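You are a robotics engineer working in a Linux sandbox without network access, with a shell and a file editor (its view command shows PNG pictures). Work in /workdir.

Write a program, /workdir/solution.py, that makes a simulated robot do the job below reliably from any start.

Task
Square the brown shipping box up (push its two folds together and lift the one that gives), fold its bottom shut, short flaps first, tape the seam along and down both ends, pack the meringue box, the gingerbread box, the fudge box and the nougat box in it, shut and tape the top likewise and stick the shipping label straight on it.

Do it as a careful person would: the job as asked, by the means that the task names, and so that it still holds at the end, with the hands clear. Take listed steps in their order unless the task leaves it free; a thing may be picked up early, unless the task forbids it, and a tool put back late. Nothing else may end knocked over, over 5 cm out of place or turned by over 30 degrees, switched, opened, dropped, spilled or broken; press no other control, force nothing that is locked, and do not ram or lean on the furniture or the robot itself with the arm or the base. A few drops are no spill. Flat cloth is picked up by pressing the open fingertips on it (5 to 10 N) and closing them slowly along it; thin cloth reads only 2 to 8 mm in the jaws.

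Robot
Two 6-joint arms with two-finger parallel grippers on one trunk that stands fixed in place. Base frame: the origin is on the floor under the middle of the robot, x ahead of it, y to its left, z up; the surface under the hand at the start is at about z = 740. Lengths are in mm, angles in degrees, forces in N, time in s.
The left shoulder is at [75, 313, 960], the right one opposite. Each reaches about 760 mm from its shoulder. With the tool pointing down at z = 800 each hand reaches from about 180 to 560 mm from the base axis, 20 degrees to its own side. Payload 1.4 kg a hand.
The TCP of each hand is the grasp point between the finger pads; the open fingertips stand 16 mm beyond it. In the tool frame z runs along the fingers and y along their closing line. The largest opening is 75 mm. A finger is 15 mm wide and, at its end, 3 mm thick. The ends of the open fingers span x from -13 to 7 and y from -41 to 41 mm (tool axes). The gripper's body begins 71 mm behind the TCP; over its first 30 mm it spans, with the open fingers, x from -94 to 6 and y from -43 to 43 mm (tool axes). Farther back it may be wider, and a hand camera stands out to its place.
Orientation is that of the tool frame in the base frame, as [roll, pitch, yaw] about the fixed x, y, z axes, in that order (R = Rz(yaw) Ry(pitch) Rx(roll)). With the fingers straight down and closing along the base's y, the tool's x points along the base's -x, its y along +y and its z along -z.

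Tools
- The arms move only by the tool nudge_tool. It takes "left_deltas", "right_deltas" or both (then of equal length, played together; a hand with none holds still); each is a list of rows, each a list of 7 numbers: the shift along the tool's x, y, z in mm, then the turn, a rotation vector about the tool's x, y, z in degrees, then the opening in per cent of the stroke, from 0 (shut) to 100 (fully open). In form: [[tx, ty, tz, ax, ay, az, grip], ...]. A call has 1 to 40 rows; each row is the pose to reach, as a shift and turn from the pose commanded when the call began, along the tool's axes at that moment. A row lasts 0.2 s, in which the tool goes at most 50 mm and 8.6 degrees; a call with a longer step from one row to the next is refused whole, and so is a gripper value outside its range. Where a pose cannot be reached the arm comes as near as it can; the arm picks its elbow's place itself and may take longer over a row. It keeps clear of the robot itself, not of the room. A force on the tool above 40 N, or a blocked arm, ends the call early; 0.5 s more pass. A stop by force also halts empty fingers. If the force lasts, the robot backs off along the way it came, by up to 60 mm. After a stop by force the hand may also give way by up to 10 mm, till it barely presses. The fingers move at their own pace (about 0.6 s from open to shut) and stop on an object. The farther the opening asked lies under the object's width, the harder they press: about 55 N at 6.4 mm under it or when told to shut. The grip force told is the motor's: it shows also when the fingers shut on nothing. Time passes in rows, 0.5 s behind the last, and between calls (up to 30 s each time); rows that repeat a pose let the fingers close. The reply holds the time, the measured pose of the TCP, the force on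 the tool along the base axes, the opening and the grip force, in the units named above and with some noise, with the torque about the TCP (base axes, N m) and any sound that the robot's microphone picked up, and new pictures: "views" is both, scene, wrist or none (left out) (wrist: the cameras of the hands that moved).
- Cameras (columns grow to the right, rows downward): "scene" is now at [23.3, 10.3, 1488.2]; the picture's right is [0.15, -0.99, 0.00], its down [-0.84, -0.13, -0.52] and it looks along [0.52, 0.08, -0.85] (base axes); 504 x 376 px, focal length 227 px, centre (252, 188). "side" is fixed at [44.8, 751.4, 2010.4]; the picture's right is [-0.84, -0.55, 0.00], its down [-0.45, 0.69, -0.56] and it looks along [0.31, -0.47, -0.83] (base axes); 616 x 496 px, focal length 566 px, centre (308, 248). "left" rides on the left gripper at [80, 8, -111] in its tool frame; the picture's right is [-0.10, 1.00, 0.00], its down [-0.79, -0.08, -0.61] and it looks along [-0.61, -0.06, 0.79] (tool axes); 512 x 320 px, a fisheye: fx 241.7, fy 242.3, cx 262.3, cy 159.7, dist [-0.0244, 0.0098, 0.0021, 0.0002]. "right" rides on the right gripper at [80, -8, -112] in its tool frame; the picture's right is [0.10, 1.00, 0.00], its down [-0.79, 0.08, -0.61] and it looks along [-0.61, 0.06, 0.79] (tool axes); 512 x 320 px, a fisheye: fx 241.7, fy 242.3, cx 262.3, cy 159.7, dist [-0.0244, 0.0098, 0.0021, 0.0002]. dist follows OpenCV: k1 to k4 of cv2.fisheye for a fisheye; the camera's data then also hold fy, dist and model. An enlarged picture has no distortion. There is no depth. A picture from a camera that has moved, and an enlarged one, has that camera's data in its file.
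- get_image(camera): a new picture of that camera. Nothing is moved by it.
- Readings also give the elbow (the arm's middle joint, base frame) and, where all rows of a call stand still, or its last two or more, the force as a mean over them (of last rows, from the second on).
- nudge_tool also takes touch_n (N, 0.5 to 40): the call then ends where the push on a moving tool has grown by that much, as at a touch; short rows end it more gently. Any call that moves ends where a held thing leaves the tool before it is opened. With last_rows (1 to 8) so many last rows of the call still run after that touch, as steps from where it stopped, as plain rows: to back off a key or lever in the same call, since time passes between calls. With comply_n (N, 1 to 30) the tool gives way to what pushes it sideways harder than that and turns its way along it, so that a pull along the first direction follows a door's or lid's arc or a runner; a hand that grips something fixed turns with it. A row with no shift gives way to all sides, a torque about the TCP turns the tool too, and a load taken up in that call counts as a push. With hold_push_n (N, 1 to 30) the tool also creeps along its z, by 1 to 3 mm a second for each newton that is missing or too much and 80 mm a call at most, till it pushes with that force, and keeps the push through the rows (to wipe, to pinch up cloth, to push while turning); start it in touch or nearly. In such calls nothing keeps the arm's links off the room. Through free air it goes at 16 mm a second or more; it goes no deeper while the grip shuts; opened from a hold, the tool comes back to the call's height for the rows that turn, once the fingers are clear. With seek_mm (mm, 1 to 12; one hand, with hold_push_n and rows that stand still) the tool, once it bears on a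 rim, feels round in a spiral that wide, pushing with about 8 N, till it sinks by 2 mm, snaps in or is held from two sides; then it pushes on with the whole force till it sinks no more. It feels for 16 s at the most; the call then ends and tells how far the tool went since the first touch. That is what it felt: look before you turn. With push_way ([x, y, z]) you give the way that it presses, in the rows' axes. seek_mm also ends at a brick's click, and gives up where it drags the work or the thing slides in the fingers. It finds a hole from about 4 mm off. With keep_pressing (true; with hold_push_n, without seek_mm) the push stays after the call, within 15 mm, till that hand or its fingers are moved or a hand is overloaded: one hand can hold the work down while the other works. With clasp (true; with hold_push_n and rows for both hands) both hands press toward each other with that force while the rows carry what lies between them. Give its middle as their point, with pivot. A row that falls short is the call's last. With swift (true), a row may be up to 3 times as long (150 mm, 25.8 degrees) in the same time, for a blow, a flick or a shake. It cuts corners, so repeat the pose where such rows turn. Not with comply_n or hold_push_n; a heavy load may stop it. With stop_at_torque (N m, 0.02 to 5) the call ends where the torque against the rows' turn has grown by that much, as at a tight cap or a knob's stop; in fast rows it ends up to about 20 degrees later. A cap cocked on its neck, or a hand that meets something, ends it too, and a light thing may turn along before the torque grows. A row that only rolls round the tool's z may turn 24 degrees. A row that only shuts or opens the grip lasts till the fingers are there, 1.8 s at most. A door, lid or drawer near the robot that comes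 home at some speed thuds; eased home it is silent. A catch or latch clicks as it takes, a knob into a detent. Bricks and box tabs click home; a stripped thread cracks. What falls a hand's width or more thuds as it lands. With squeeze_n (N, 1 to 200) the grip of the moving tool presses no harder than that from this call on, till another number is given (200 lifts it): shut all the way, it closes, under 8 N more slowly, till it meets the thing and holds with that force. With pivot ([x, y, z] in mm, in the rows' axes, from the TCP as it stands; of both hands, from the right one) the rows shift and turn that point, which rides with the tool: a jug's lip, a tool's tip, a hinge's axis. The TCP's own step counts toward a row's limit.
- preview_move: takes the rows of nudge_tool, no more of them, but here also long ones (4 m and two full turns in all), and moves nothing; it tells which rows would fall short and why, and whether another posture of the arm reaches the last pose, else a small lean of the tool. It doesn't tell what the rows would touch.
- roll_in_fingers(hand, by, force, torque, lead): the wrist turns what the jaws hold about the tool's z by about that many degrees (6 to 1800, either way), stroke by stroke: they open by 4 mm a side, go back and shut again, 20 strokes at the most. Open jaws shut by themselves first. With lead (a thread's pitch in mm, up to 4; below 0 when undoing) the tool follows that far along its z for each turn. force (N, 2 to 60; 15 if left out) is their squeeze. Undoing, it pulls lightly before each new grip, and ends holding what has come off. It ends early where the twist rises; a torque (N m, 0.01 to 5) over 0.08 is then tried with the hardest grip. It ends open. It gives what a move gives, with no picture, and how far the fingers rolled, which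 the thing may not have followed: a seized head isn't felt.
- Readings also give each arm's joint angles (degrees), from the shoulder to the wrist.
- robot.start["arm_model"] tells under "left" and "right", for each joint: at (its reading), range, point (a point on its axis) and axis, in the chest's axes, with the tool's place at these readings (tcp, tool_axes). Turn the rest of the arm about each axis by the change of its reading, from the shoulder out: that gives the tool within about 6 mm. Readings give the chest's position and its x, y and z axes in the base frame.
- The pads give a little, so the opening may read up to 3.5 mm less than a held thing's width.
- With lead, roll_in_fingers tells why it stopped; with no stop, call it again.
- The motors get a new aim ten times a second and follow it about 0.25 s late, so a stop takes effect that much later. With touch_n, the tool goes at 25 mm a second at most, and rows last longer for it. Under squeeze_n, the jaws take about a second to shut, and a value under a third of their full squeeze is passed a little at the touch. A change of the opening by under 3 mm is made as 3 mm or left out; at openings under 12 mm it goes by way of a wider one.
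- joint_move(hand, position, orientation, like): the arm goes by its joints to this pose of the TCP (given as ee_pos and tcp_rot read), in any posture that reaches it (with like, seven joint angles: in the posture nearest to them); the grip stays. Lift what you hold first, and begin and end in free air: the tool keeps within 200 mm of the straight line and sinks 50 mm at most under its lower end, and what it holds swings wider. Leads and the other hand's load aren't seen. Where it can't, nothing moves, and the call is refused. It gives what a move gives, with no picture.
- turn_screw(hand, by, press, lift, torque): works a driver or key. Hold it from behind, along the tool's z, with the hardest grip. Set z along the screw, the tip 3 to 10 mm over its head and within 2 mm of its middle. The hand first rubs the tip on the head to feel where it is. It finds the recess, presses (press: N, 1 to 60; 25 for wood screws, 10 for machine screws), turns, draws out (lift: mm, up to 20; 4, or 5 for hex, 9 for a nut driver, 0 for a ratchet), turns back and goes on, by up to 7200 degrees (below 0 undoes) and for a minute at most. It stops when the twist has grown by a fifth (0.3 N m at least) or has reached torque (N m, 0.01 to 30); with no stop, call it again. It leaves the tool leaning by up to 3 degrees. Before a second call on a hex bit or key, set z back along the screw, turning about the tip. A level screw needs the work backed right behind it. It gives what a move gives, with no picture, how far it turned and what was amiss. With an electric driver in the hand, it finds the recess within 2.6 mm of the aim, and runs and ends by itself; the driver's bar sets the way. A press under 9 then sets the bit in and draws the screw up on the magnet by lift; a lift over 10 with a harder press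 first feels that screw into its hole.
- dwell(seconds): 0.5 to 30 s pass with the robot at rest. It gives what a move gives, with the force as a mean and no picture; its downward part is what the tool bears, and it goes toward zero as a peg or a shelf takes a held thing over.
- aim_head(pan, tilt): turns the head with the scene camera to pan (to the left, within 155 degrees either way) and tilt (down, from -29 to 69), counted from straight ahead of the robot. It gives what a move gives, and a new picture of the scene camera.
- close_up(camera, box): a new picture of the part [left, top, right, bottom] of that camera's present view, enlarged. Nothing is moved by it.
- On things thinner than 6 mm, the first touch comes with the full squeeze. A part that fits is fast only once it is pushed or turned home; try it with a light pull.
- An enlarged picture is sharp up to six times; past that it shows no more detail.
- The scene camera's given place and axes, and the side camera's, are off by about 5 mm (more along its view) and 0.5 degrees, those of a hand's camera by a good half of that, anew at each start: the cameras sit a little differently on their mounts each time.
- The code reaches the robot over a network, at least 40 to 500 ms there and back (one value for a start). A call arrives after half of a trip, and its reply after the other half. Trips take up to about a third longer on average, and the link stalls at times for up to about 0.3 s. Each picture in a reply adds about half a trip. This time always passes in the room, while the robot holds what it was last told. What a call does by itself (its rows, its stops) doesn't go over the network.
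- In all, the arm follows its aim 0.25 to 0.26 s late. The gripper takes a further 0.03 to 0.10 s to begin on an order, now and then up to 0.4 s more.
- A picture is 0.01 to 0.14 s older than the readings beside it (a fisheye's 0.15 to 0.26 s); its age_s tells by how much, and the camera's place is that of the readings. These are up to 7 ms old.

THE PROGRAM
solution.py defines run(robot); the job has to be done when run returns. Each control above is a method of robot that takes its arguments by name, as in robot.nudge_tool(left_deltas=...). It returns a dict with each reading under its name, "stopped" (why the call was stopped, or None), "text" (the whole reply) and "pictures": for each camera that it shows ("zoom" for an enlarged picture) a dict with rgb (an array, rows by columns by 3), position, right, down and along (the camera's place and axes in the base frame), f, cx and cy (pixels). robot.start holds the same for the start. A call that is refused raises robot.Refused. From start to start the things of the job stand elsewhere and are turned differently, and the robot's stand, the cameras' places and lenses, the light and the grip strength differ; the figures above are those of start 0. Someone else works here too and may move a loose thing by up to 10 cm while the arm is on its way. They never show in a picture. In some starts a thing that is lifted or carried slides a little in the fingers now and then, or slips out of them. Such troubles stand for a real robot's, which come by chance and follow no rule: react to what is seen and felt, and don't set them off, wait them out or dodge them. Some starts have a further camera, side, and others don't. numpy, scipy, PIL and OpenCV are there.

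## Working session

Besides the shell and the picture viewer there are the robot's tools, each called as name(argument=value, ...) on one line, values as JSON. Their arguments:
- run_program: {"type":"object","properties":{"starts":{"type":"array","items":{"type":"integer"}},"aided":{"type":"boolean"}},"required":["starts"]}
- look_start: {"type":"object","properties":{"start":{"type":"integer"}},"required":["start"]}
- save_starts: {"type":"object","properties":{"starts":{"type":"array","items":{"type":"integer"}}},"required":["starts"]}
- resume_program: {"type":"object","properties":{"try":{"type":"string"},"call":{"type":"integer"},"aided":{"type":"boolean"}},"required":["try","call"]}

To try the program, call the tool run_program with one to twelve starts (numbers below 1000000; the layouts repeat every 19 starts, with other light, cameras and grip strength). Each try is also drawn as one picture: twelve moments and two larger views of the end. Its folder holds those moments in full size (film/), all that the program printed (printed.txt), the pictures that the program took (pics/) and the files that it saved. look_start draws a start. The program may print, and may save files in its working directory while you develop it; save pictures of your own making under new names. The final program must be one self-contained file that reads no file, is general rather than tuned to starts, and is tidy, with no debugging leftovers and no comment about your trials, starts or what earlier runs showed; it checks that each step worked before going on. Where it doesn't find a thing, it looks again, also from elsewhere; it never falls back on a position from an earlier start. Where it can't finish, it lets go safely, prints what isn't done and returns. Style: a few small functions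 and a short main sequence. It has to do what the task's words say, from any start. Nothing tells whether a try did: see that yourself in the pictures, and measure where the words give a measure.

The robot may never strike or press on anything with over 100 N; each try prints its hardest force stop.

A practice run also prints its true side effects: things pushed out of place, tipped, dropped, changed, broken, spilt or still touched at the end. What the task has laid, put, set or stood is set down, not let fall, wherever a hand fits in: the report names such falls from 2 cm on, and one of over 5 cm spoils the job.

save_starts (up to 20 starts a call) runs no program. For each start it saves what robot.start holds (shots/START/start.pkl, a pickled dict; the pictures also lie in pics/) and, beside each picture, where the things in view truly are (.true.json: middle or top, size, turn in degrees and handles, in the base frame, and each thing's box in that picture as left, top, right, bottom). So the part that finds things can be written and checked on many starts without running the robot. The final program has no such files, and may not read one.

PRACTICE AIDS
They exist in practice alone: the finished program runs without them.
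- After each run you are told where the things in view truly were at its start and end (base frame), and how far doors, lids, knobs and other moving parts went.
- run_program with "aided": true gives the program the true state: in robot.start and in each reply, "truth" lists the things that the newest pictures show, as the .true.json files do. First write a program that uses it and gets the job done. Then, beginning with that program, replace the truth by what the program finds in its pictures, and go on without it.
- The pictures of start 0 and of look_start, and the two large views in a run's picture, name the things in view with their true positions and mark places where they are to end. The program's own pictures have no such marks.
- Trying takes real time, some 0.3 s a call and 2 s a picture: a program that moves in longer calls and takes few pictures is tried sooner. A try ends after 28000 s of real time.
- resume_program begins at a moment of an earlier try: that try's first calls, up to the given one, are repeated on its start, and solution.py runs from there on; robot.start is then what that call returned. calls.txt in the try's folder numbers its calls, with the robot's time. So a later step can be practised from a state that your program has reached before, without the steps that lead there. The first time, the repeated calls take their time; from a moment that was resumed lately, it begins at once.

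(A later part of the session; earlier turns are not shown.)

View /workdir/view/a.png

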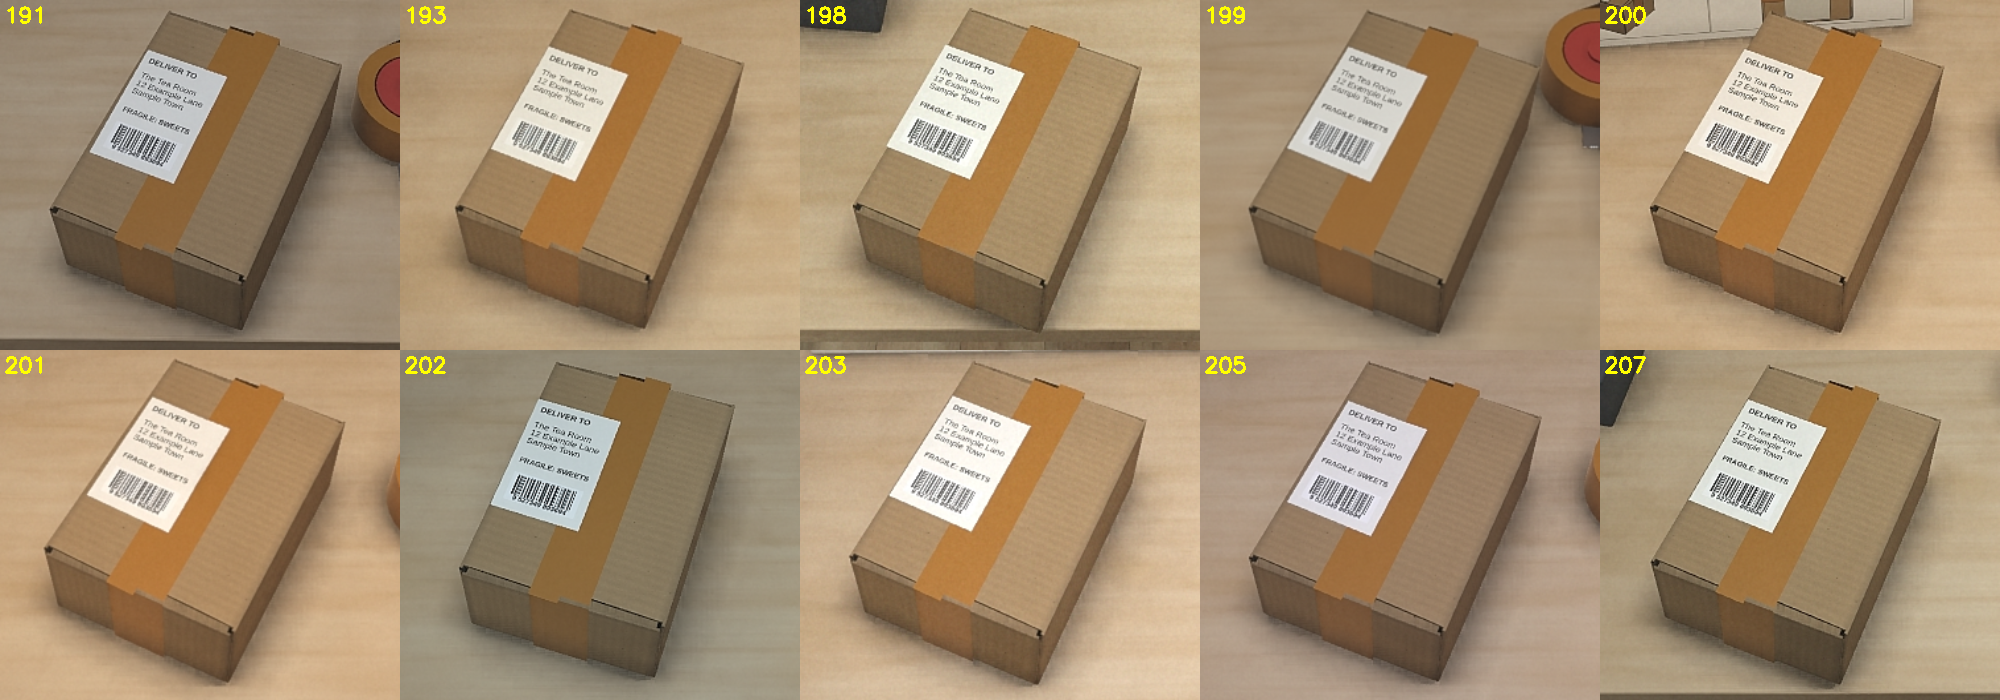

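```bash
cd /workdir && wc -l src/* && cat src/c_robot.py
```

```text
    94 src/a_geom.py
   118 src/b_vision.py
   582 src/c_robot.py
   127 src/d_a_things.py
   158 src/d_b_box.py
   201 src/e_square.py
    90 src/f_clasp.py
   196 src/g_flaps.py
   101 src/h_gun.py
   170 src/i_tape.py
    94 src/j_pack.py
   100 src/k_label.py
    58 src/m_main.py
  2089 total

# ---------------------------------------------------------------- the arms

JOINTS = [0, 1, 3, 4, 5, 6]                           # the readings that belong to real joints
STIFFNESS = np.radians([80, 80, 80, 12, 12, 12]) * 1000  # N mm per degree
FRICTION = np.array([0.3, 0.9, 0.9, 0.9, 0.9, 0.7])   # degrees by which a joint trails its command
STUCK = np.array([2.5, 3.6, 3.3, 5.5, 5.5, 5.5])      # and by which it does so only when the arm is held back
AT_REST = 0.6                                         # the share of a load that is taken up without moving
HOME = np.array([0.0, 0, 90, 0, 90, 0])               # upper arm upright, hand straight ahead
PARKED = np.array([-42.0, 0, 95, 75, 90, 0])
CARRYING = np.array([-35.0, 0, 85, 10, 60, 0])        # parked with the gun
SHOWN = np.array([[26, 54, 48, 79, 90, 35], [-17, 40, 66, 75, 38, -102], [-27, 36, 70, 67, 42, 16],
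                  [-39, 6, 125, 54, 45, 1], [1, 1, 103, 76, 90, 44], [8, -23, 131, 43, 36, -66],
                  [6, -43, 159, 13, 36, -87], [44, -10, 153, -38, 56, -68], [24, 21, 115, -27, 39, -56],
                  [20, 30, 90, 35, 50, -30]], float)   # postures in which the head sees both fingertips
TIP = 16.0                                            # a hand's frame lies this far beyond the TCP
FREE = np.zeros(3)
OTHER, WAYS = {"left": "right", "right": "left"}, {"left": 1, "right": -1}
ROOM = [block(np.eye(4), (100, -900, 0), (1000, 900, TABLE + 75)),   # what lies on the table, and the easel behind
        block(shift(630, 0, TABLE) @ turn(Y, 30), (0, -450, 0), (300, 450, 300))]
TRUNK = [block(np.eye(4), (-100, -425, 0), (152, 425, 853)), block(np.eye(4), (-40, -35, 0), (30, 35, 1600)),
         block(np.eye(4), (-100, -130, 1380), (140, 130, 1600)),
         *(block(shift(y=y), (0, -32, 0), (106, 32, 1000)) for y in (-300, 300))]
BULK = np.array([(-44, 0, -176, 41), (90, 0, -139, 26), *((x, way * y, z, r) for way in (1, -1) for x, y, z, r in (
    (-77, 40, -77, 36), (-7, 45, -68, 32), (-6, 32, -19, 29)))])   # the balls of a hand that the robot keeps off its trunk


class Miss(Exception):
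    """A step didn't work."""


def check(condition, trouble):
    if not condition:
        raise Miss(trouble)


def hand(tip, toward=0, pitch=90, roll=0, lean=0):
    """A hand frame whose fingers point along this heading and so far down, leaning to the right.

    Unrolled, the camera is below the hand; a roll of 90 takes it to the left.
    """
    return frame(tip) @ turn(Z, toward) @ turn(X, lean) @ turn(Y, 90 + pitch) @ turn(Z, roll)


def hand_blocks(T, opening=75):
    """The room that a hand takes up."""
    side = opening / 2
    return [block(T, low, high) for low, high in (
        ((-30, -side - 8, -35), (6, side + 8, 0)), ((-65, -side - 18, -60), (6, side + 18, -35)),
        ((-100, -side - 42, -125), (8, side + 42, -60)), ((-80, -36, -250), (0, 36, -125)),
        ((0, -25, -160), (112, 25, -105)))]


def hand_balls(opening):
    """Balls (x, y, z, radius) that cover a hand."""
    finger = np.array([(0, 1, -4, 5), (-6, 3, -20, 9), (0, 5, -38, 7), (-31, 5, -39, 8), (-45, 8, -55, 10),
                       (-4, 12, -72, 11), (-85, 10, -82, 14)]) + (0, opening / 2, 0, 0)
    side = np.vstack([finger, (-80, 30, -105, 18), (-45, 30, -105, 18), (-10, 30, -105, 18)])
    return np.vstack([side, side * (1, -1, 1, 1), (-45, 0, -140, 40), (25, 0, -150, 10), (50, 0, -145, 10),
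                      (88, 0, -130, 26)])


def carried(T, balls):
    return np.c_[at(T, balls[:, :3]), balls[:, 3]]


def clearance(balls, blocks):
    """The least gap between balls and blocks; below 0 where they overlap."""
    gaps = [np.inf]
    for T, half in blocks:
        d = np.abs((balls[:, :3] - T[:3, 3]) @ T[:3, :3]) - half
        gaps.append((np.linalg.norm(np.maximum(d, 0), axis=1) + np.minimum(d.max(1), 0) - balls[:, 3]).min())
    return min(gaps)


def spacing(balls, others):
    """The least gap between two sets of balls."""
    return (np.linalg.norm(balls[:, None, :3] - others[:, :3], axis=2) - balls[:, 3:] - others[:, 3]).min()


def easiest(options, trouble):
    """The earliest of the options that gives about as little trouble as any."""
    best = (np.inf, None)
    for i, option in enumerate(options):
        if best[0] > 8 * i / len(options):
            best = min(best, (trouble(option) + 8 * i / len(options), i))
    log("easiest", best[1], [o for o in options[best[1]] if np.ndim(o) == 0] if isinstance(options[0], tuple) else options[best[1]] if np.ndim(options[0]) == 0 else "", round(best[0], 1))
    return options[best[1]]


class Arm:
    """One arm: its geometry, how far it truly is from its readings, and what it was last told."""

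    def __init__(self, start, side):
        model, chest = start["arm_model"][side], np.array(start["chest position"])
        self.zero, self.limits = np.array(model["at"])[JOINTS], (np.array(model["range"])[JOINTS] + (1, -1)).T
        self.limits[0, 2] = 16                        # the elbow is never told to go quite straight
        self.pivots, self.axes = np.array(model["point"])[JOINTS] + chest, unit(np.array(model["axis"])[JOINTS])
        self.tool = aim(model["tcp"] + chest, *np.array(model["tool_axes"])[[2, 0]])
        self.home = self.chain(HOME)
        self.error = np.zeros(9)                      # joint offsets and a shift of the shoulder
        self.read = self.goal = self.told = np.array(start[side + "_joint angles"])[JOINTS]
        self.lead, self.bias = np.zeros(6), np.zeros(6)
        self.push, self.trim, self.grip = np.zeros(3), np.zeros(3), 100.0
        self.camera = moved(inv(self.chain(self.read)[0]), start["pictures"][side])
        self.borne, self.middle, self.margin, self.adrift = 0, FREE, 13, False
        self.balked = []                              # poses that something kept the hand from
        self.hold()

    def hold(self, name=None, grasp=np.eye(4), balls=(), weight=0, middle=FREE, point=FREE):
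        """Note what the hand holds, and in which grasp.

        In the thing's frame, balls cover it, its weight acts at middle, and it pushes at point.
        """
        self.thing, self.grasp, self.held = name, grasp, carried(inv(grasp), np.reshape(balls, (-1, 4)))
        self.weight, self.point = weight, at(inv(grasp), point)
        if weight:
            self.middle = at(inv(grasp), middle)

    def chain(self, q):
        """The TCP's frame, the joints' places and their axes, as the robot reckons them."""
        T, pivots, axes = np.eye(4), [], []
        for pivot, axis, angle in zip(self.pivots, self.axes, q - self.zero):
            pivots.append(at(T, pivot))
            axes.append(T[:3, :3] @ axis)
            T = T @ turn(axis, angle, pivot)
        return T @ self.tool, np.array(pivots), np.array(axes)

    def pose(self, q):
        """Where the hand truly is at these readings."""
        return frame(self.error[6:]) @ self.chain(q + self.error[:6])[0] @ shift(z=TIP)

    def jacobian(self, q, point):
        """How far a point of the hand moves for a degree of each joint."""
        T, pivots, axes = self.chain(q + self.error[:6])
        return np.radians(np.cross(axes, at(T, TIP * Z + point) - pivots)).T

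    def solve(self, T):
        """The readings that put the hand at T, and by how much T lies beyond the arm's length."""
        home, (base, shoulder, elbow, pitch, yaw, roll), axes = self.home
        motion, hand_way = frame(-self.error[6:]) @ T @ inv(home @ shift(z=TIP)), axes[0, 2]
        wrist = at(motion, (yaw[0], roll[1], roll[2])) - base
        down, left, spin = Rotation.from_matrix((turn(Z, -heading(wrist)) @ motion)[:3, :3]).as_euler("YZX", True)
        upper, fore, span = (complex(v[0], v[2]) for v in (
            elbow - shoulder, pitch - elbow, (np.hypot(*wrist[:2]), 0, wrist[2]) + base - shoulder
            - (yaw - pitch)[0] * np.array([cos(down), 0, -sin(down)])))
        bend = np.arccos(np.clip((abs(span) ** 2 - abs(upper) ** 2 - abs(fore) ** 2) / abs(2 * upper * fore), -1, 1))
        first = np.angle((abs(upper) + abs(fore) * np.exp(-1j * bend)) * upper / span, True)
        second = np.degrees(bend) + np.angle(fore / upper, True)
        q = HOME + (hand_way * heading(wrist), first, second, down - first - second, -hand_way * left, hand_way * spin)
        return q - self.error[:6], max(abs(span) - abs(upper) - abs(fore) + 4, 0)

    def joints(self, T):
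        """The readings that bring the hand to T, or nearly so."""
        q, beyond = self.solve(T)
        near = np.clip(q, *self.limits)
        if beyond > 2 or (near != q).any(): unreach("", round(beyond), q)
        check(beyond < 30 and np.abs(near - q).max() < 20, "an arm can't get there")
        return near

    def effort(self, A, B):
        """How long a move is, in millimetres or what takes as long in turns of the hand and the joints."""
        far, angle = apart(A, B)
        return max(far, 5 * angle, 6 * np.abs(self.solve(A)[0] - self.solve(B)[0]).max())

    def leeway(self, q):
        """How far the hand and what it holds stay from the trunk."""
        return clearance(carried(self.chain(q)[0] @ shift(z=TIP), np.vstack([BULK, self.held])), TRUNK)

    def strain(self, path):
        """How ill a list of poses suits the arm: 0 if all are easy, over 14 if one can't be reached."""
        worst = 0
        for T in np.reshape(path, (-1, 4, 4)):
            q, beyond = self.solve(T)
            room = np.minimum(q - self.limits[0], self.limits[1] - q).min()
            worst = max(worst, beyond + max(13 - room, 0) + max(self.margin - self.leeway(q), 0))
        return worst

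    def give(self, q):
        """How far the soft joints must be told beyond q to bear the load and push as wanted."""
        torques = self.push @ self.jacobian(q, self.point) + self.borne * self.jacobian(q, self.middle)[2]
        return np.degrees(torques) / STIFFNESS

    def firmer(self, most):
        """The push, up to most, that takes up the better part of what the tip lags behind its goal."""
        J = self.jacobian(self.goal, self.point)
        softness = J * np.degrees(1 / STIFFNESS) @ J.T + np.eye(3)
        push = self.push + 0.8 * np.linalg.solve(softness, at(self.pose(self.goal) - self.pose(self.read), self.point))
        return push * min(1, most / (np.linalg.norm(push) + 1e-9))

    def catch_up(self, force, most):
        """Trim the push, up to most, by what the tip lags behind its goal across the force; returns that lag."""
        J = self.jacobian(self.goal, self.point)
        across = np.eye(3) - np.outer(force, force) / (force @ force + 1e-9)
        lag = across @ at(self.pose(self.goal) - self.pose(self.read), self.point)
        self.trim = across @ (self.trim + 0.7 * np.linalg.solve(J * np.degrees(1 / STIFFNESS) @ J.T + np.eye(3), lag))
        self.trim *= min(1, most / (np.linalg.norm(self.trim) + 1e-9))
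        return np.linalg.norm(lag)

    def command(self, q):
        """The command that brings the arm to q, ahead of it by the joints' friction."""
        self.borne += np.clip(self.weight - self.borne, 0, np.abs(q - self.goal).max() / 4)
        self.lead, self.goal = np.clip(self.lead + 6 * (q - self.goal), -FRICTION, FRICTION), q
        return np.clip(q + self.lead + self.bias + self.give(q), *self.limits)

    def balls(self, q, opening=None):
        T, pivots, _ = self.chain(q + self.error[:6])
        links = np.vstack([np.linspace(pivots[1:3], pivots[2:4], 7).reshape(-1, 3), pivots[4:]])
        own = carried(T @ shift(z=TIP), np.vstack([hand_balls(0.75 * self.grip if opening is None else opening), self.held]))
        return carried(frame(self.error[6:]), np.vstack([np.c_[links, np.full(len(links), 44)], own]))

    def blocks(self):
        pivots = self.chain(self.read + self.error[:6])[1] + self.error[6:]
        links = [block(aim(a, b - a, X + Y), (-42, -42, -35), (42, 42, np.linalg.norm(b - a) + 35))
                 for a, b in zip(pivots[1:5], pivots[2:])]
        return links + hand_blocks(self.pose(self.read), 0.75 * self.grip)


class Rig:
    """The robot, moved by true poses of its fingertips."""

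    def __init__(self, robot):
        self.robot, self.last = robot, robot.start
        self.arms = {side: Arm(robot.start, side) for side in HANDS}
        self.camera, self.camera_error = robot.start["pictures"]["scene"], np.eye(4)
        self.places, self.shapes, self.rooms = {}, {}, {}   # by name, a thing's frame, its shape and the blocks round it
        self.sounds, self.berths = "", list(BERTHS)
        self.lifting = self.gun_home = None                 # the grasp that lifted the gun, and from where
        self.taken = None                                   # the pose in which a sweet box was taken
        self.tries = 0                                      # how often the present step has failed

    def remember(self, name, T, shape, room=None):
        self.places[name], self.shapes[name], self.rooms[name] = T, shape, placed(T, room or shape.solids)
        return T

    def around(self, *but):
        """The blocks round the things on the table."""
        return [b for name, blocks in self.rooms.items() if name not in but for b in blocks]

    def note(self, reply):
        self.last = reply
        self.sounds += "".join(line for line in reply["text"].splitlines() if "heard" in line)
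        for side, arm in self.arms.items():
            arm.read = np.array(reply[side + "_joint angles"])[JOINTS]
        return reply

    def pose(self, side):
        return self.arms[side].pose(self.arms[side].read)

    def goal(self, side):
        return self.arms[side].pose(self.arms[side].goal)

    def opening(self, side):
        return self.last[side + "_opening"]

    def anchor(self, side):
        """Tell the arm to stay where it is, so that its command is known; close to the robot's body that has to wait."""
        arm = self.arms[side]
        arm.lead, arm.bias, arm.push, arm.adrift = np.zeros(6), np.zeros(6), FREE, False
        arm.goal, arm.borne = arm.read, AT_REST * arm.weight
        arm.told = arm.read + arm.give(arm.read)
        T = arm.chain(arm.told)[0]
        angles = Rotation.from_matrix(T[:3, :3]).as_euler("xyz", degrees=True)
        try:
            self.note(self.robot.joint_move(hand=side, position=T[:3, 3].tolist(), orientation=angles.tolist()))
        except self.robot.Refused:
            log("anchor refused")
            arm.adrift = True

    def take_up(self):
        """Tell the arms bit by bit to bear most of what they now hold: all at once would pass for a blocked arm."""
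        changes = {side: np.clip(arm.borne, AT_REST * arm.weight, arm.weight) - arm.borne for side, arm in self.arms.items()}
< truncated lines 288-326 >
...nds = {side: [] for side in paths}
        for leg in zip(*(zip(path, path[1:]) for path in paths.values())):
            size = max(self.arms[side].effort(*ends) for side, ends in zip(paths, leg))
            changes = [max(np.linalg.norm(force - self.arms[side].push) / 1.2, 3) for side, force in (push or {}).items()]
            count = int(max([size / (0.2 * speed)] + changes)) + 1
            for side, ends in zip(paths, leg):
                arm = self.arms[side]
                pushes = np.linspace(arm.push, (push or {}).get(side, arm.push), count + 1)
                for i in range(1, count + 1):
                    arm.push = pushes[i]
                    commands[side].append(arm.command(arm.joints(between(*ends, i / count))))
            push = None
        self.play(commands)

    def reach(self, poses, forces=None, most=6, within=3, speed=40):
        """Move to poses, pushing up to most newtons harder till the tips are within so many mm of them.

        forces gives for a hand the force with which it bears on the work: that way the work stops it.
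        """
        forces = {side: np.array((forces or {}).get(side, FREE), float) for side in poses}
        for _ in range(4):
            self.move(poses, speed, {side: forces[side] + self.arms[side].trim for side in poses})
            if max([self.arms[side].catch_up(forces[side], most) for side in poses]) < within:
                return True
        return False

    def touch(self, poses):
        """Lower the hands step by step till they stall on what lies at about these poses; returns how far above those."""
        heights, before = {}, dict.fromkeys(poses, np.inf)
        for z in range(-4, -35, -6):
            going = {side: T for side, T in poses.items() if side not in heights}
            self.move({side: [shift(z=z) @ T] * 2 for side, T in going.items()}, 30)
            for side, T in going.items():
                height = self.pose(side)[2, 3] - T[2, 3]
                if height > z + 7 and height > before[side] - 2:
                    heights[side] = height
                before[side] = height
            if len(heights) == len(poses):
                self.move({side: shift(z=heights[side]) @ T for side, T in poses.items()}, 30)
                log("touch", z, {side: round(float(h), 1) for side, h in heights.items()})
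                return heights
        raise Miss("the fingers touch nothing")

    def bear(self, poses, forces):
        """Push on what lies at about these poses, and stay where that stops the hands; returns their shifts from the poses."""
        self.move(poses, 30, {side: forces[side] * Z / 2 for side in poses})
        self.move({side: [T] * 2 for side, T in poses.items()}, 30, forces)
        shifts = {side: frame(self.pose(side)[:3, 3] - T[:3, 3]) for side, T in poses.items()}
        log("bear", {side: S[:3, 3] for side, S in shifts.items()})
        self.move({side: shifts[side] @ T for side, T in poses.items()}, 30)
        return shifts

    def press(self, side, force):
        """Stay, and push with this force."""
        self.arms[side].trim = FREE
        self.move({side: self.goal(side)}, push={side: force})

    def ease(self, paths, speed=60):
        """Move, and stop pushing."""
        for side in paths:
            self.arms[side].trim = FREE
        self.move(paths, speed, dict.fromkeys(paths, FREE))

    def trouble(self, side, poses, blocks, opening):
        """How ill these poses suit the arm, and how much too near they take it to the blocks and to where it was balked."""
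        arm = self.arms[side]
        gap = min(clearance(arm.balls(arm.solve(T)[0], opening), blocks) for T in poses)
        balks = (min((angle for far, angle in (apart(T, B) for T in poses) if far < 30), default=90) for B in arm.balked)
        return arm.strain(poses) + max(12 - gap, 12 - 2 * gap, 0) + sum(max(15 - angle, 0) for angle in balks)

    def swing(self, postures):
        """Take the arms to these joint angles, each joint at an even pace."""
        count = int(max(np.abs(q - self.arms[side].goal).max() for side, q in postures.items()) / 6) + 1
        steps = {side: np.linspace(self.arms[side].goal, q, count + 1)[1:] for side, q in postures.items()}
        self.play({side: [self.arms[side].command(q) for q in steps[side]] for side in steps})

    def route(self, side, end):
        """Joint angles on the way to end that keep clear of the things, the other arm and the trunk."""
        arm, other = self.arms[side], self.arms[OTHER[side]]
        blocks, others = ROOM + self.around(), other.balls(other.goal)

        def gap(q):
            balls = arm.balls(q)
            return min(clearance(balls, blocks), spacing(balls, others) - 10, arm.leeway(q) + 5)

        def steps(vias):
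            stops = [arm.goal, *vias, end]
            return np.vstack([np.linspace(a, b, int(np.abs(b - a).max() / 5) + 2)[1:] for a, b in zip(stops, stops[1:])])

        def cost(vias):
            path = steps(vias)
            gone = np.cumsum(np.abs(np.diff(path, axis=0, prepend=[arm.goal]))[:, :4].max(1))
            wanted = np.minimum(30, np.minimum(first + gone, last + gone[-1] - gone)) - 3
            return sum(max(want - gap(q), 0) for want, q in zip(wanted, path)), len(path)

        first, last, random = gap(arm.goal), gap(end), np.random.default_rng(0)
        line, best = np.linspace(arm.goal, end, 6)[[1, 4]], ((np.inf, 0), None)
        for i in range(150):
            vias = line - 9 * i * np.array([0, 1, 0, -0.5, 0, 0]) if i < 5 else best[1] + random.normal(0, 7, (2, 6))
            vias = np.clip(vias, *arm.limits)
            best = min(best, (cost(vias), vias), key=lambda b: b[0][0] + b[0][1] / 4)
            if best[0][0] < 4:
                break
        if i > 5: log("route", side, i, best[0], first, last)
        return steps(best[1])

    def travel(self, targets):
        """Take each hand in turn through free air to a pose, or to joint angles."""
        self.take_up()
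        for side, target in targets.items():
            arm = self.arms[side]
            end = arm.joints(target) if np.ndim(target) == 2 else target
            arm.push = arm.trim = FREE
            self.play({side: [arm.command(q) for q in self.route(side, end)]})

    def parked(self, side):
        return CARRYING if self.arms[side].thing == GUN else PARKED

    def busy(self, sides):
        return [side for side in sides if np.abs(self.arms[side].goal - self.parked(side)).max() > 3]

    def park(self, *sides):
        for side in self.busy(sides or HANDS):
            self.travel({side: self.parked(side)})
            if self.arms[side].adrift:
                self.anchor(side)

    def withdraw(self):
        """Stop pushing, let go of all that isn't carried, lift the hands clear and park them; a vise stays as it is."""
        busy = self.busy(["right"] if self.arms["left"].thing == GUN and self.opening("left") > 8 else HANDS)
        for side in reversed(busy):
            arm = self.arms[side]
            if self.opening(side) < 8 and arm.thing != LABEL:
                arm.hold()
            if arm.push.any():
                arm.goal = arm.read
                self.ease({side: self.pose(side)})
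        for side in sorted(busy, key=lambda side: self.arms[side].weight):
            arm, T = self.arms[side], self.pose(side)
            if not arm.thing:
                self.grip({side: min(self.opening(side) + 16, 75)})
            backs = (T @ shift(z=z) for z in (-50, -25) if T[2, 2] > -0.65 and not arm.thing)
            T = next((back for back in backs if arm.strain(back) < 14), T)
            rises = np.linspace(np.clip(TABLE + 290 - T[2, 3], 40, 260), 0, 9)
            rise = next((z for z in rises if arm.strain(shift(z=z) @ T) < 10), 0)
            self.ease({side: [T, shift(z=rise) @ T]}, 90)
            self.park(side)

    def settle(self, *sides):
        """In free air, correct the commands till the hands stand where they should."""
        for tries in range(7):
            commands = {}
            for side in sides:
                arm = self.arms[side]
                miss, far = arm.goal - arm.read, apart(self.pose(side), self.goal(side))[0]
                stuck = (np.abs(arm.told - arm.read - arm.give(arm.goal)) > STUCK).any()
                if tries and far > 6: log("settle", side, tries, round(far), miss, arm.told - arm.read - arm.give(arm.goal))
                if tries and stuck and far > (14 if tries == 1 else 6) or tries == 6 and far > 16:
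                    arm.bias = np.zeros(6)
                    arm.balked.append(self.goal(side))
                    raise Miss(f"something is in the way of the {side} hand")
                if far > 5 or tries < 4 and (far > 1.5 or np.abs(miss).max() > 0.7):
                    miss = np.clip(miss, -STUCK / 2, STUCK / 2)
                    off = np.abs(miss) > 0.15
                    lead = np.where(off, FRICTION * np.sign(miss), arm.lead)
                    q = arm.told + off * (miss + 0.8 * (lead - arm.lead) * (lead * arm.lead <= 0))
                    arm.lead, arm.bias = lead, q - arm.goal - lead - arm.give(arm.goal)
                    commands[side] = [np.clip(q, *arm.limits)] * 2
            if not commands:
                return
            self.play(commands)

    def grip(self, openings, squeeze=200):
        """Open or shut the fingers to so many millimetres."""
        for side, opening in openings.items():
            self.arms[side].grip = float(np.clip(opening / 0.75, 0, 100))
        self.play({side: [self.arms[side].told] * 4 for side in openings}, squeeze_n=squeeze)

    def rest(self, seconds=0.6):
        self.note(self.robot.dwell(seconds=seconds))

    def look(self, point, radius, side=None):
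        """A close-up of what lies within radius of a point, from the head or from the hand on one side."""
        point, error, view = np.array(point, float), self.camera_error, moved(self.camera_error, self.camera)
        if side:
            arm, tcp = self.arms[side], self.pose(side) @ shift(z=-TIP)
            error, view = tcp @ inv(arm.chain(arm.read)[0]), moved(tcp, arm.camera)
        size, pixel = np.array(view["rgb"].shape[1::-1]), project(view, point)
        half = np.minimum(size / size[1] * radius * scale(view, point), size / 2).astype(int)
        if side:
            off = (pixel - size / 2) / view["f"]
            pixel = size / 2 + view["f"] * unit(off) * np.arctan(np.linalg.norm(off))
        middle = np.clip(pixel, half, size - half).astype(int)
        reply = self.robot.close_up(camera=side or "scene", box=np.r_[middle - half, middle + half].tolist())
        return moved(error, reply["pictures"]["zoom"])

    def blocks(self):
        """The parts of the robot that may hide something from the head."""
        return [block(np.eye(4), (0, -420, 0), (168, 420, 835))] + [b for arm in self.arms.values() for b in arm.blocks()]


# ---------------------------------------------------------------- calibration

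def finger_corners(side, opening):
    """The corners of the last 36 mm of a finger in the hand's frame: four at its tip, then four behind."""
    section = np.array([[5, 0, 0], [-6, 0, 0], [5, 2.5, 0], [-6, 2, 0],
                        [5.5, 0, -36], [-37, 0, -36], [5.5, 9.5, -36], [-37, 9, -36]])
    return (section + (0, opening / 2, 0)) * (1, side, 1)


def finger_match(picture, corners, reach):
    """How well a dark finger with these corners fits, for every shift of up to reach pixels."""
    pixels = project(picture, corners)
    low = np.floor(pixels.min(0)).astype(int) - 8
    size = np.ceil(pixels.max(0)).astype(int) + 8 - low
    shape, root = np.zeros(size[::-1] * 3, np.uint8), np.ones(size[::-1], np.uint8)
    cv2.fillConvexPoly(shape, cv2.convexHull((((pixels - low) * 3 + 1) * 16).astype(np.int32)), 255, shift=4)
    cv2.fillConvexPoly(root, cv2.convexHull((pixels[4:] - low).astype(np.int32)), 0)
    shape = cv2.GaussianBlur(cv2.resize(shape, tuple(size), interpolation=cv2.INTER_AREA) / 255, (0, 0), 1)
    weight = np.clip(cv2.distanceTransform(root, cv2.DIST_L2, 3) / 8 - 0.5, 0, 1)
    outline = (-np.dstack(np.gradient(shape)) * weight[..., None]).astype(np.float32)
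    slope = np.dstack(np.gradient(cv2.GaussianBlur(np.log(picture["rgb"].max(2) + np.float32(10)), (0, 0), 0.8)))
    slope /= np.linalg.norm(slope, axis=2, keepdims=True) + 0.1
    window = cv2.warpAffine(slope, np.c_[np.eye(2), reach - low], tuple(size + 2 * reach))
    return cv2.matchTemplate(window, outline, cv2.TM_CCORR) / np.linalg.norm(outline, axis=2).sum()


def find_fingertips(picture, T, opening, reach, slack):
    """The pixels of both fingertips, sought within reach mm of the pose T; None if they don't show."""
    reach, slack = (int(mm * scale(picture, T[:3, 3])) for mm in (reach, slack))
    fingers = [at(T, finger_corners(side, opening)) for side in (-1, 1)]
    fits = [finger_match(picture, corners, reach + slack) for corners in fingers]
    both = sum(cv2.dilate(fit, np.ones((2 * slack + 1,) * 2)) for fit in fits)[slack:-slack, slack:-slack]
    u, v = cv2.minMaxLoc(cv2.GaussianBlur(both, (0, 0), 2))[3]
    peaks = [cv2.minMaxLoc(fit[v:v + 2 * slack + 1, u:u + 2 * slack + 1]) for fit in fits]
    if min(peak[1] for peak in peaks) < 0.33:
        return None
    return np.array([project(picture, corners[:4].mean(0)) + peak[3] + (u, v) - reach - slack
                     for corners, peak in zip(fingers, peaks)])


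def fit_arm(arm, views):
    """Find an arm's errors from (readings, opening, picture) views of its fingertips; True if they agree."""
    def misses(error):
        arm.error, found = error, []
        for q, opening, picture, pixels in seen:
            tips = at(arm.pose(q), [finger_corners(side, opening)[:4].mean(0) for side in (-1, 1)])
            miss = (project(picture, tips) - pixels) / scale(picture, tips[0])
            found += [miss.mean(0), (miss[0] - miss[1]) / 0.6]
        return np.concatenate(found + [error / (1, 1.5, 1.5, 4, 3, 3, 20, 10, 8)])

    for reach, slack in ((38, 5), (12, 3), (4, 2)):
        seen = [(q, opening, picture, find_fingertips(picture, arm.pose(q), opening, reach, slack))
                for q, opening, picture in views]
        seen = [view for view in seen if view[3] is not None]
        fit = least_squares(misses, arm.error, loss="soft_l1")
        arm.error = fit.x
    log("cal", len(seen), fit.fun[:-9].std(), fit.x)
    return len(seen) >= 6 and np.median(np.abs(fit.fun)) < 1.5


def calibrate(rig, side):
    """Show a hand to the head in several postures, and learn how far it is from its readings."""
    views = []
    rig.grip({side: 75})
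    for q in SHOWN:
        rig.swing({side: q})
        rig.rest()
        views.append((rig.arms[side].read, rig.opening(side), rig.look(rig.pose(side)[:3, 3], 80)))
    rig.swing({side: PARKED})
    check(fit_arm(rig.arms[side], views), f"the {side} fingertips can't be made out")
```

```bash
cd /workdir && cat src/g_flaps.py src/m_main.py
```

```text
# ---------------------------------------------------------------- the flaps

# Pinches of a long flap: its wall, how far left of its middle, and how steep.
FAR, NEAR, UPRIGHT, HOIST = (2, 84, 22), (0, 84, 22), (0, 25, 62), (2, 25, 62)


def pinching(seat, pinch, angle=0, out=0, above=0):
    """The left hand on a long flap that is folded by this angle."""
    wall, along, pitch = pinch
    return seat @ STANDING @ flap_frame(wall, angle) @ hand(((wall - 1) * (along + out), 0, 52 + above), 90 * wall, pitch)


def shut_on_flap(rig):
    rig.grip({"left": 0})
    dev(rig, "pinch %.1f" % rig.opening("left"))
    check(1.2 < rig.opening("left") < 7, "the fingers missed the flap")


def take_flap(rig, seat, pinch, angle):
    rig.grip({"left": 36})
    rig.travel({"left": pinching(seat, pinch, angle, 15, 55)})
    rig.settle("left")
    rig.move({"left": pinching(seat, pinch, angle)}, 50)
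    rig.settle("left")
    shut_on_flap(rig)


def bend(rig, seat, pinch, first):
    """Roll a pinched long flap in as far as the arm allows, and wait for its crease to set; returns that angle."""
    angle = next((a for a in range(78, 54, -4) if rig.arms["left"].strain(pinching(seat, pinch, a)) < 9), 54)
    rig.move({"left": [pinching(seat, pinch, a) for a in np.linspace(first, angle, 6)]}, 60, {"left": -5 * Z})
    rig.reach({"left": pinching(seat, pinch, angle)}, {"left": -8 * Z}, most=3)
    rig.rest(6)
    dev(rig, "bent! %d" % angle)
    return angle


def leave_flap(rig, seat, pinch, angle):
    rig.ease({"left": pinching(seat, pinch, angle)})
    rig.grip({"left": 26})
    clear = shift(z=12 + 0.6 * angle) @ pinching(seat, pinch, angle / 2, 22 + 30 * (pinch == HOIST), 30)
    rig.move({"left": [pinching(seat, pinch, angle, 20, 24), clear]}, 100)


def drag(rig, seat, spot, pinch, angle):
    """Drag the box to a spot by its pinched flap, and let go."""
    rig.ease({"left": [shift(z=8) @ pinching(between(seat, spot, t), pinch, angle) for t in np.linspace(0, 1, 5)]}, 50)
    rig.reach({"left": pinching(spot, pinch, angle)}, most=4)
    dev(rig, "moved!")
    leave_flap(rig, spot, pinch, angle)
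    rig.remember(BOX, spot, rig.shapes[BOX], [box_room()])
    rig.park()


def stand_up(rig):
    """Tip the squared box up by its upper long flap, and stand it on its other end."""
    def tipped(angle):
        upper_wall = shift(0, SHORT - 2 * SHORT * cos(skew), 2 * SHORT * sin(skew) + CARD)
        return bench @ turn(Y, angle, BRIM * X) @ upper_wall @ shift(z=-SHORT) @ turn(Y, -90)

    def forked(angle, above=0):
        return frame(pinching(tipped(angle), HOIST, 0, 0, above)[:3, 3], pinching(tipped(tilt), HOIST)[:3, :3])

    def hanging(t):
        seat, angle = between(tipped(tilt), spot, t), tilt + (90 - tilt) * t
        seat[2, 3] = TABLE + (SHORT + CARD) * cos(angle) + BRIM * sin(angle) + 18
        return seat

    skew, bench, _ = search(rig, {0: standing(OPEN, OPEN), **{skew: lying(skew) for skew in (90, 84, 96)}})
    if skew:
        rig.remember(BOX, bench, lying(skew))
        spot, tilt = station(rig, *FOLDING, BRIM), np.interp(bench[0, 3], (450, 480), (30, 17))
        rig.grip({"left": 50})
        rig.travel({"left": shift(z=50) @ forked(0, 65)})
        confirm(rig, BOX)
        rig.move({"left": forked(0, 55)}, 100)
        rig.settle("left")
        rig.move({"left": [forked(angle) for angle in np.linspace(0, tilt, 4)]}, 60)
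        rig.settle("left")
        dev(rig, "tipped")
        shut_on_flap(rig)
        rig.move({"left": [pinching(hanging(t), HOIST) for t in np.linspace(0, 1, 7)]}, 70, {"left": 1.5 * Z})
        dev(rig, "hangs!")
        drag(rig, spot, spot, HOIST, 0)
    find_box(rig, OPEN, OPEN)


def bring_box(rig, place, lower, *uppers):
    """Find the box, and drag it to a station unless it is there; returns its seat and its flaps' angles."""
    for _ in range(3):
        seat, upper = find_box(rig, lower, *uppers)
        spot, angle = station(rig, *place, seat[2, 3] - TABLE), upper[0]
        if angle > 75 or (np.abs((spot - seat)[:2, 3]) < (18, 28)).all() and apart(seat, spot)[1] < 7:
            return seat, upper
        pinch = NEAR if angle > 25 else UPRIGHT
        take_flap(rig, seat, pinch, angle)
        drag(rig, seat, spot, pinch, angle)
    raise Miss("the box can't be brought to its place")


def flare(rig, seat, pinch, angle):
    """Bend a long flap outward: one that leans in jams the short flaps."""
    take_flap(rig, seat, pinch, angle)
    rig.move({"left": [pinching(seat, pinch, a) for a in (0, -10, -20)]}, 40, {"left": -9 * Z})
    rig.rest(3)
    dev(rig, "flared!")
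    rig.move({"left": pinching(seat, pinch, 0)}, 40)
    leave_flap(rig, seat, pinch, 0)
    rig.park()


def fold_short(rig, lower):
    """Fold both short flaps together, so that their pushes cancel, and hold them far in till the creases set."""
    def hands(angle, gap=0):
        return {side: seat @ hand(at(STANDING @ flap_frame(wall, angle), (0, -CARD - gap, 53)) - 8 * X, 0, pitch, lean=lean)
                for side, wall, pitch, lean in (("left", 3, 67, -29), ("right", 1, 60, 29))}

    seat, upper = bring_box(rig, FOLDING, lower, OPEN, TUCKED, *LOPSIDED)
    for pinch in (HOIST, UPRIGHT):
        if upper[pinch[0]] >= (0 if rig.tries else 12):
            flare(rig, seat, pinch, upper[pinch[0]])
            seat, upper = bring_box(rig, FOLDING, lower, OPEN, TUCKED, *LOPSIDED)
    first = max(min(upper[1::2]), 0)
    rig.grip(dict.fromkeys(HANDS, 0))
    rig.travel({side: shift(z=55) @ T for side, T in hands(first, 18).items()})
    confirm(rig, BOX)
    rig.move(hands(first, 18), 100)
    rig.settle(*HANDS)
    rig.move(hands(first), 40)
    angles = [first] + [a for a in (10, 20, 30, 45, 60, 75, 90, 105, 120, 132, 136) if a > first]
    for before, angle in zip(angles, angles[1:]):
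        swivels = {side: turn(way * seat[:3, 0], angle - before) for side, way in WAYS.items()}
        rig.move(hands(angle), 40, {side: at(swivels[side], rig.arms[side].firmer(9)) for side in HANDS})
        log("lag", angle, [round(apart(rig.pose(side), rig.goal(side))[0]) for side in HANDS])
        check(angle > 90 or all(apart(rig.pose(side), rig.goal(side))[0] < 30 for side in HANDS), "a short flap jams")
    rig.rest(15)
    dev(rig, "held!")
    rig.ease(hands(96), 40)
    rig.move({side: frame(way * 60 * seat[:3, 1] + 130 * Z) @ rig.goal(side) for side, way in WAYS.items()})
    rig.park()
    check(min(find_box(rig, lower, OPEN, TUCKED, *LOPSIDED)[1][1::2]) > 68, "the short flaps don't stay in")


def crease_far(rig, seat, angle):
    """Crease the far long flap, while the right hand keeps the short flaps from jamming it."""
    holder = seat @ hand((-22, 0, DEEP - 4), 0, 60)
    rig.travel({"right": shift(z=25) @ holder @ shift(z=-100)})
    confirm(rig, BOX)
    rig.move({"right": shift(z=10) @ holder @ shift(z=-40)})
    rig.settle("right")
    rig.reach({"right": holder})
    take_flap(rig, seat, FAR, angle)
    angle = bend(rig, seat, FAR, angle)
    rig.ease({"right": shift(z=45) @ holder @ shift(z=-60)}, 120)
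    rig.move({"left": pinching(seat, FAR, 0.6 * angle)}, 40, {"left": FREE})
    leave_flap(rig, seat, FAR, 0.6 * angle)
    rig.park()


def crease_near(rig, seat, upper):
    """Crease the near long flap, while the right hand keeps the far one flat; then drag the box to where it is taped."""
    def presser(angle, gap=0, way=None):
        along, toward, pitch = way or pressing
        return seat @ hand(at(STANDING @ flap_frame(2, angle), (along, -CARD - gap, 62)), toward, pitch)

    ways = [(along, toward, pitch) for along in (-10, -25) for toward in (0, 12) for pitch in (63, 59)]
    pressing = easiest(ways, lambda way: rig.arms["right"].strain(shift(z=25) @ presser(upper[2], 0, way)))
    take_flap(rig, seat, NEAR, upper[0])
    rig.travel({"right": shift(z=25) @ presser(upper[2])})
    rig.settle("right")
    rig.move({"right": presser(upper[2])}, 40)
    for angle in np.linspace(upper[2], 90, 6):
        inward = min((90 - angle) / 2, 20)
        rig.reach({"right": presser(angle)}, {"right": -8 * (cos(inward) * Z + sin(inward) * seat[:3, 0])}, most=3, within=6)
        dev(rig, "press %d" % angle)
    rig.reach({"right": presser(90)}, {"right": -11 * Z})
    dev(rig, "flat!")
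    check(apart(rig.pose("right"), presser(90))[0] < 22, "the right hand isn't on the far long flap")
    angle = bend(rig, seat, NEAR, upper[0])
    rig.move({"right": presser(90)}, 40, {"right": -5 * Z})
    rig.ease({"right": [presser(70), presser(52, 5), presser(52, 5) @ shift(z=-80)]})
    dev(rig, "rightoff")
    rig.rest(2)
    drag(rig, seat, station(rig, *TAPING, seat[2, 3] - TABLE), NEAR, 0.6 * angle)


def fold_long(rig, lower):
    seat, upper = bring_box(rig, FOLDING, lower, TUCKED, HALF, CREASED)
    rig.grip({"right": 75})
    if upper[2] < 28:
        crease_far(rig, seat, upper[2])
        seat, upper = bring_box(rig, FOLDING, lower, TUCKED, HALF)
        check(upper[2] > 28, "the far long flap doesn't stay in")
    crease_near(rig, seat, upper)
    check(min(find_box(rig, lower, HALF, CREASED)[1]) > 28, "the near long flap doesn't stay in")

# ---------------------------------------------------------------- the job

def look_round(rig):
    """Park the arms, learn the head's height over the table from the flat box, and find the things."""
    for side in HANDS:
        rig.anchor(side)
    rig.swing(dict.fromkeys(HANDS, PARKED))
    rig.camera = rig.note(rig.robot.aim_head(pan=0, tilt=55))["pictures"]["scene"]
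    bench, _ = find_lying(rig, (3,))
    shape = lying(2)
    seen, _ = locate(Edges(rig.look(bench[:3, 3], 165)), shape.lines, bench, (12, 12, 18, 1, 1, 1), shape.solids, rig.blocks())
    rig.camera_error = shift(z=TABLE - seen[2, 3]) @ rig.camera_error
    log("camera z", TABLE - seen[2, 3])
    pictures = survey(rig)
    for name in SHAPES:
        if not pick_out(rig, name, pictures):
            find(rig, name)


def closing(end, lower):
    return [(f"fold the {end}'s short flaps", fold_short, lower), (f"fold the {end}'s long flaps", fold_long, lower),
            (f"tape the {end}", tape, lower), ("put the tape gun back", put_gun)]


STEPS = [("find the things", look_round), *((f"calibrate the {side} arm", calibrate, side) for side in HANDS),
         ("square the box up", square_up), ("stand it bottom up", stand_up), *closing("bottom", OPEN),
         ("turn the box over", turn_over), *((f"pack the {name}", pack, name) for name in SWEETS),
         *closing("top", SHUT), ("stick the label on", stick_label)]


TRIES = 6


def attempt(rig, step, *arguments):
    """Try a step up to six times, with the hands drawn back in between; returns what went wrong last, if it failed."""
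    for tries in range(TRIES):
        rig.tries = tries
        try:
            step(rig, *arguments)
            return None
        except (Miss, rig.robot.Refused) as miss:
            log("MISS", step.__name__, miss)
            trouble = str(miss)
        if step is not Rig.withdraw:
            attempt(rig, Rig.withdraw)
    return trouble


def run(robot):
    rig = Rig(robot)
    for i, (name, step, *arguments) in enumerate(STEPS):
        trouble = attempt(rig, step, *arguments)
        if trouble:
            if GUN in (arm.thing for arm in rig.arms.values()):
                attempt(rig, put_gun)
            print(f"Stopped, because {trouble}. Not done:", "; ".join(name for name, *_ in STEPS[i:]))
            return
```

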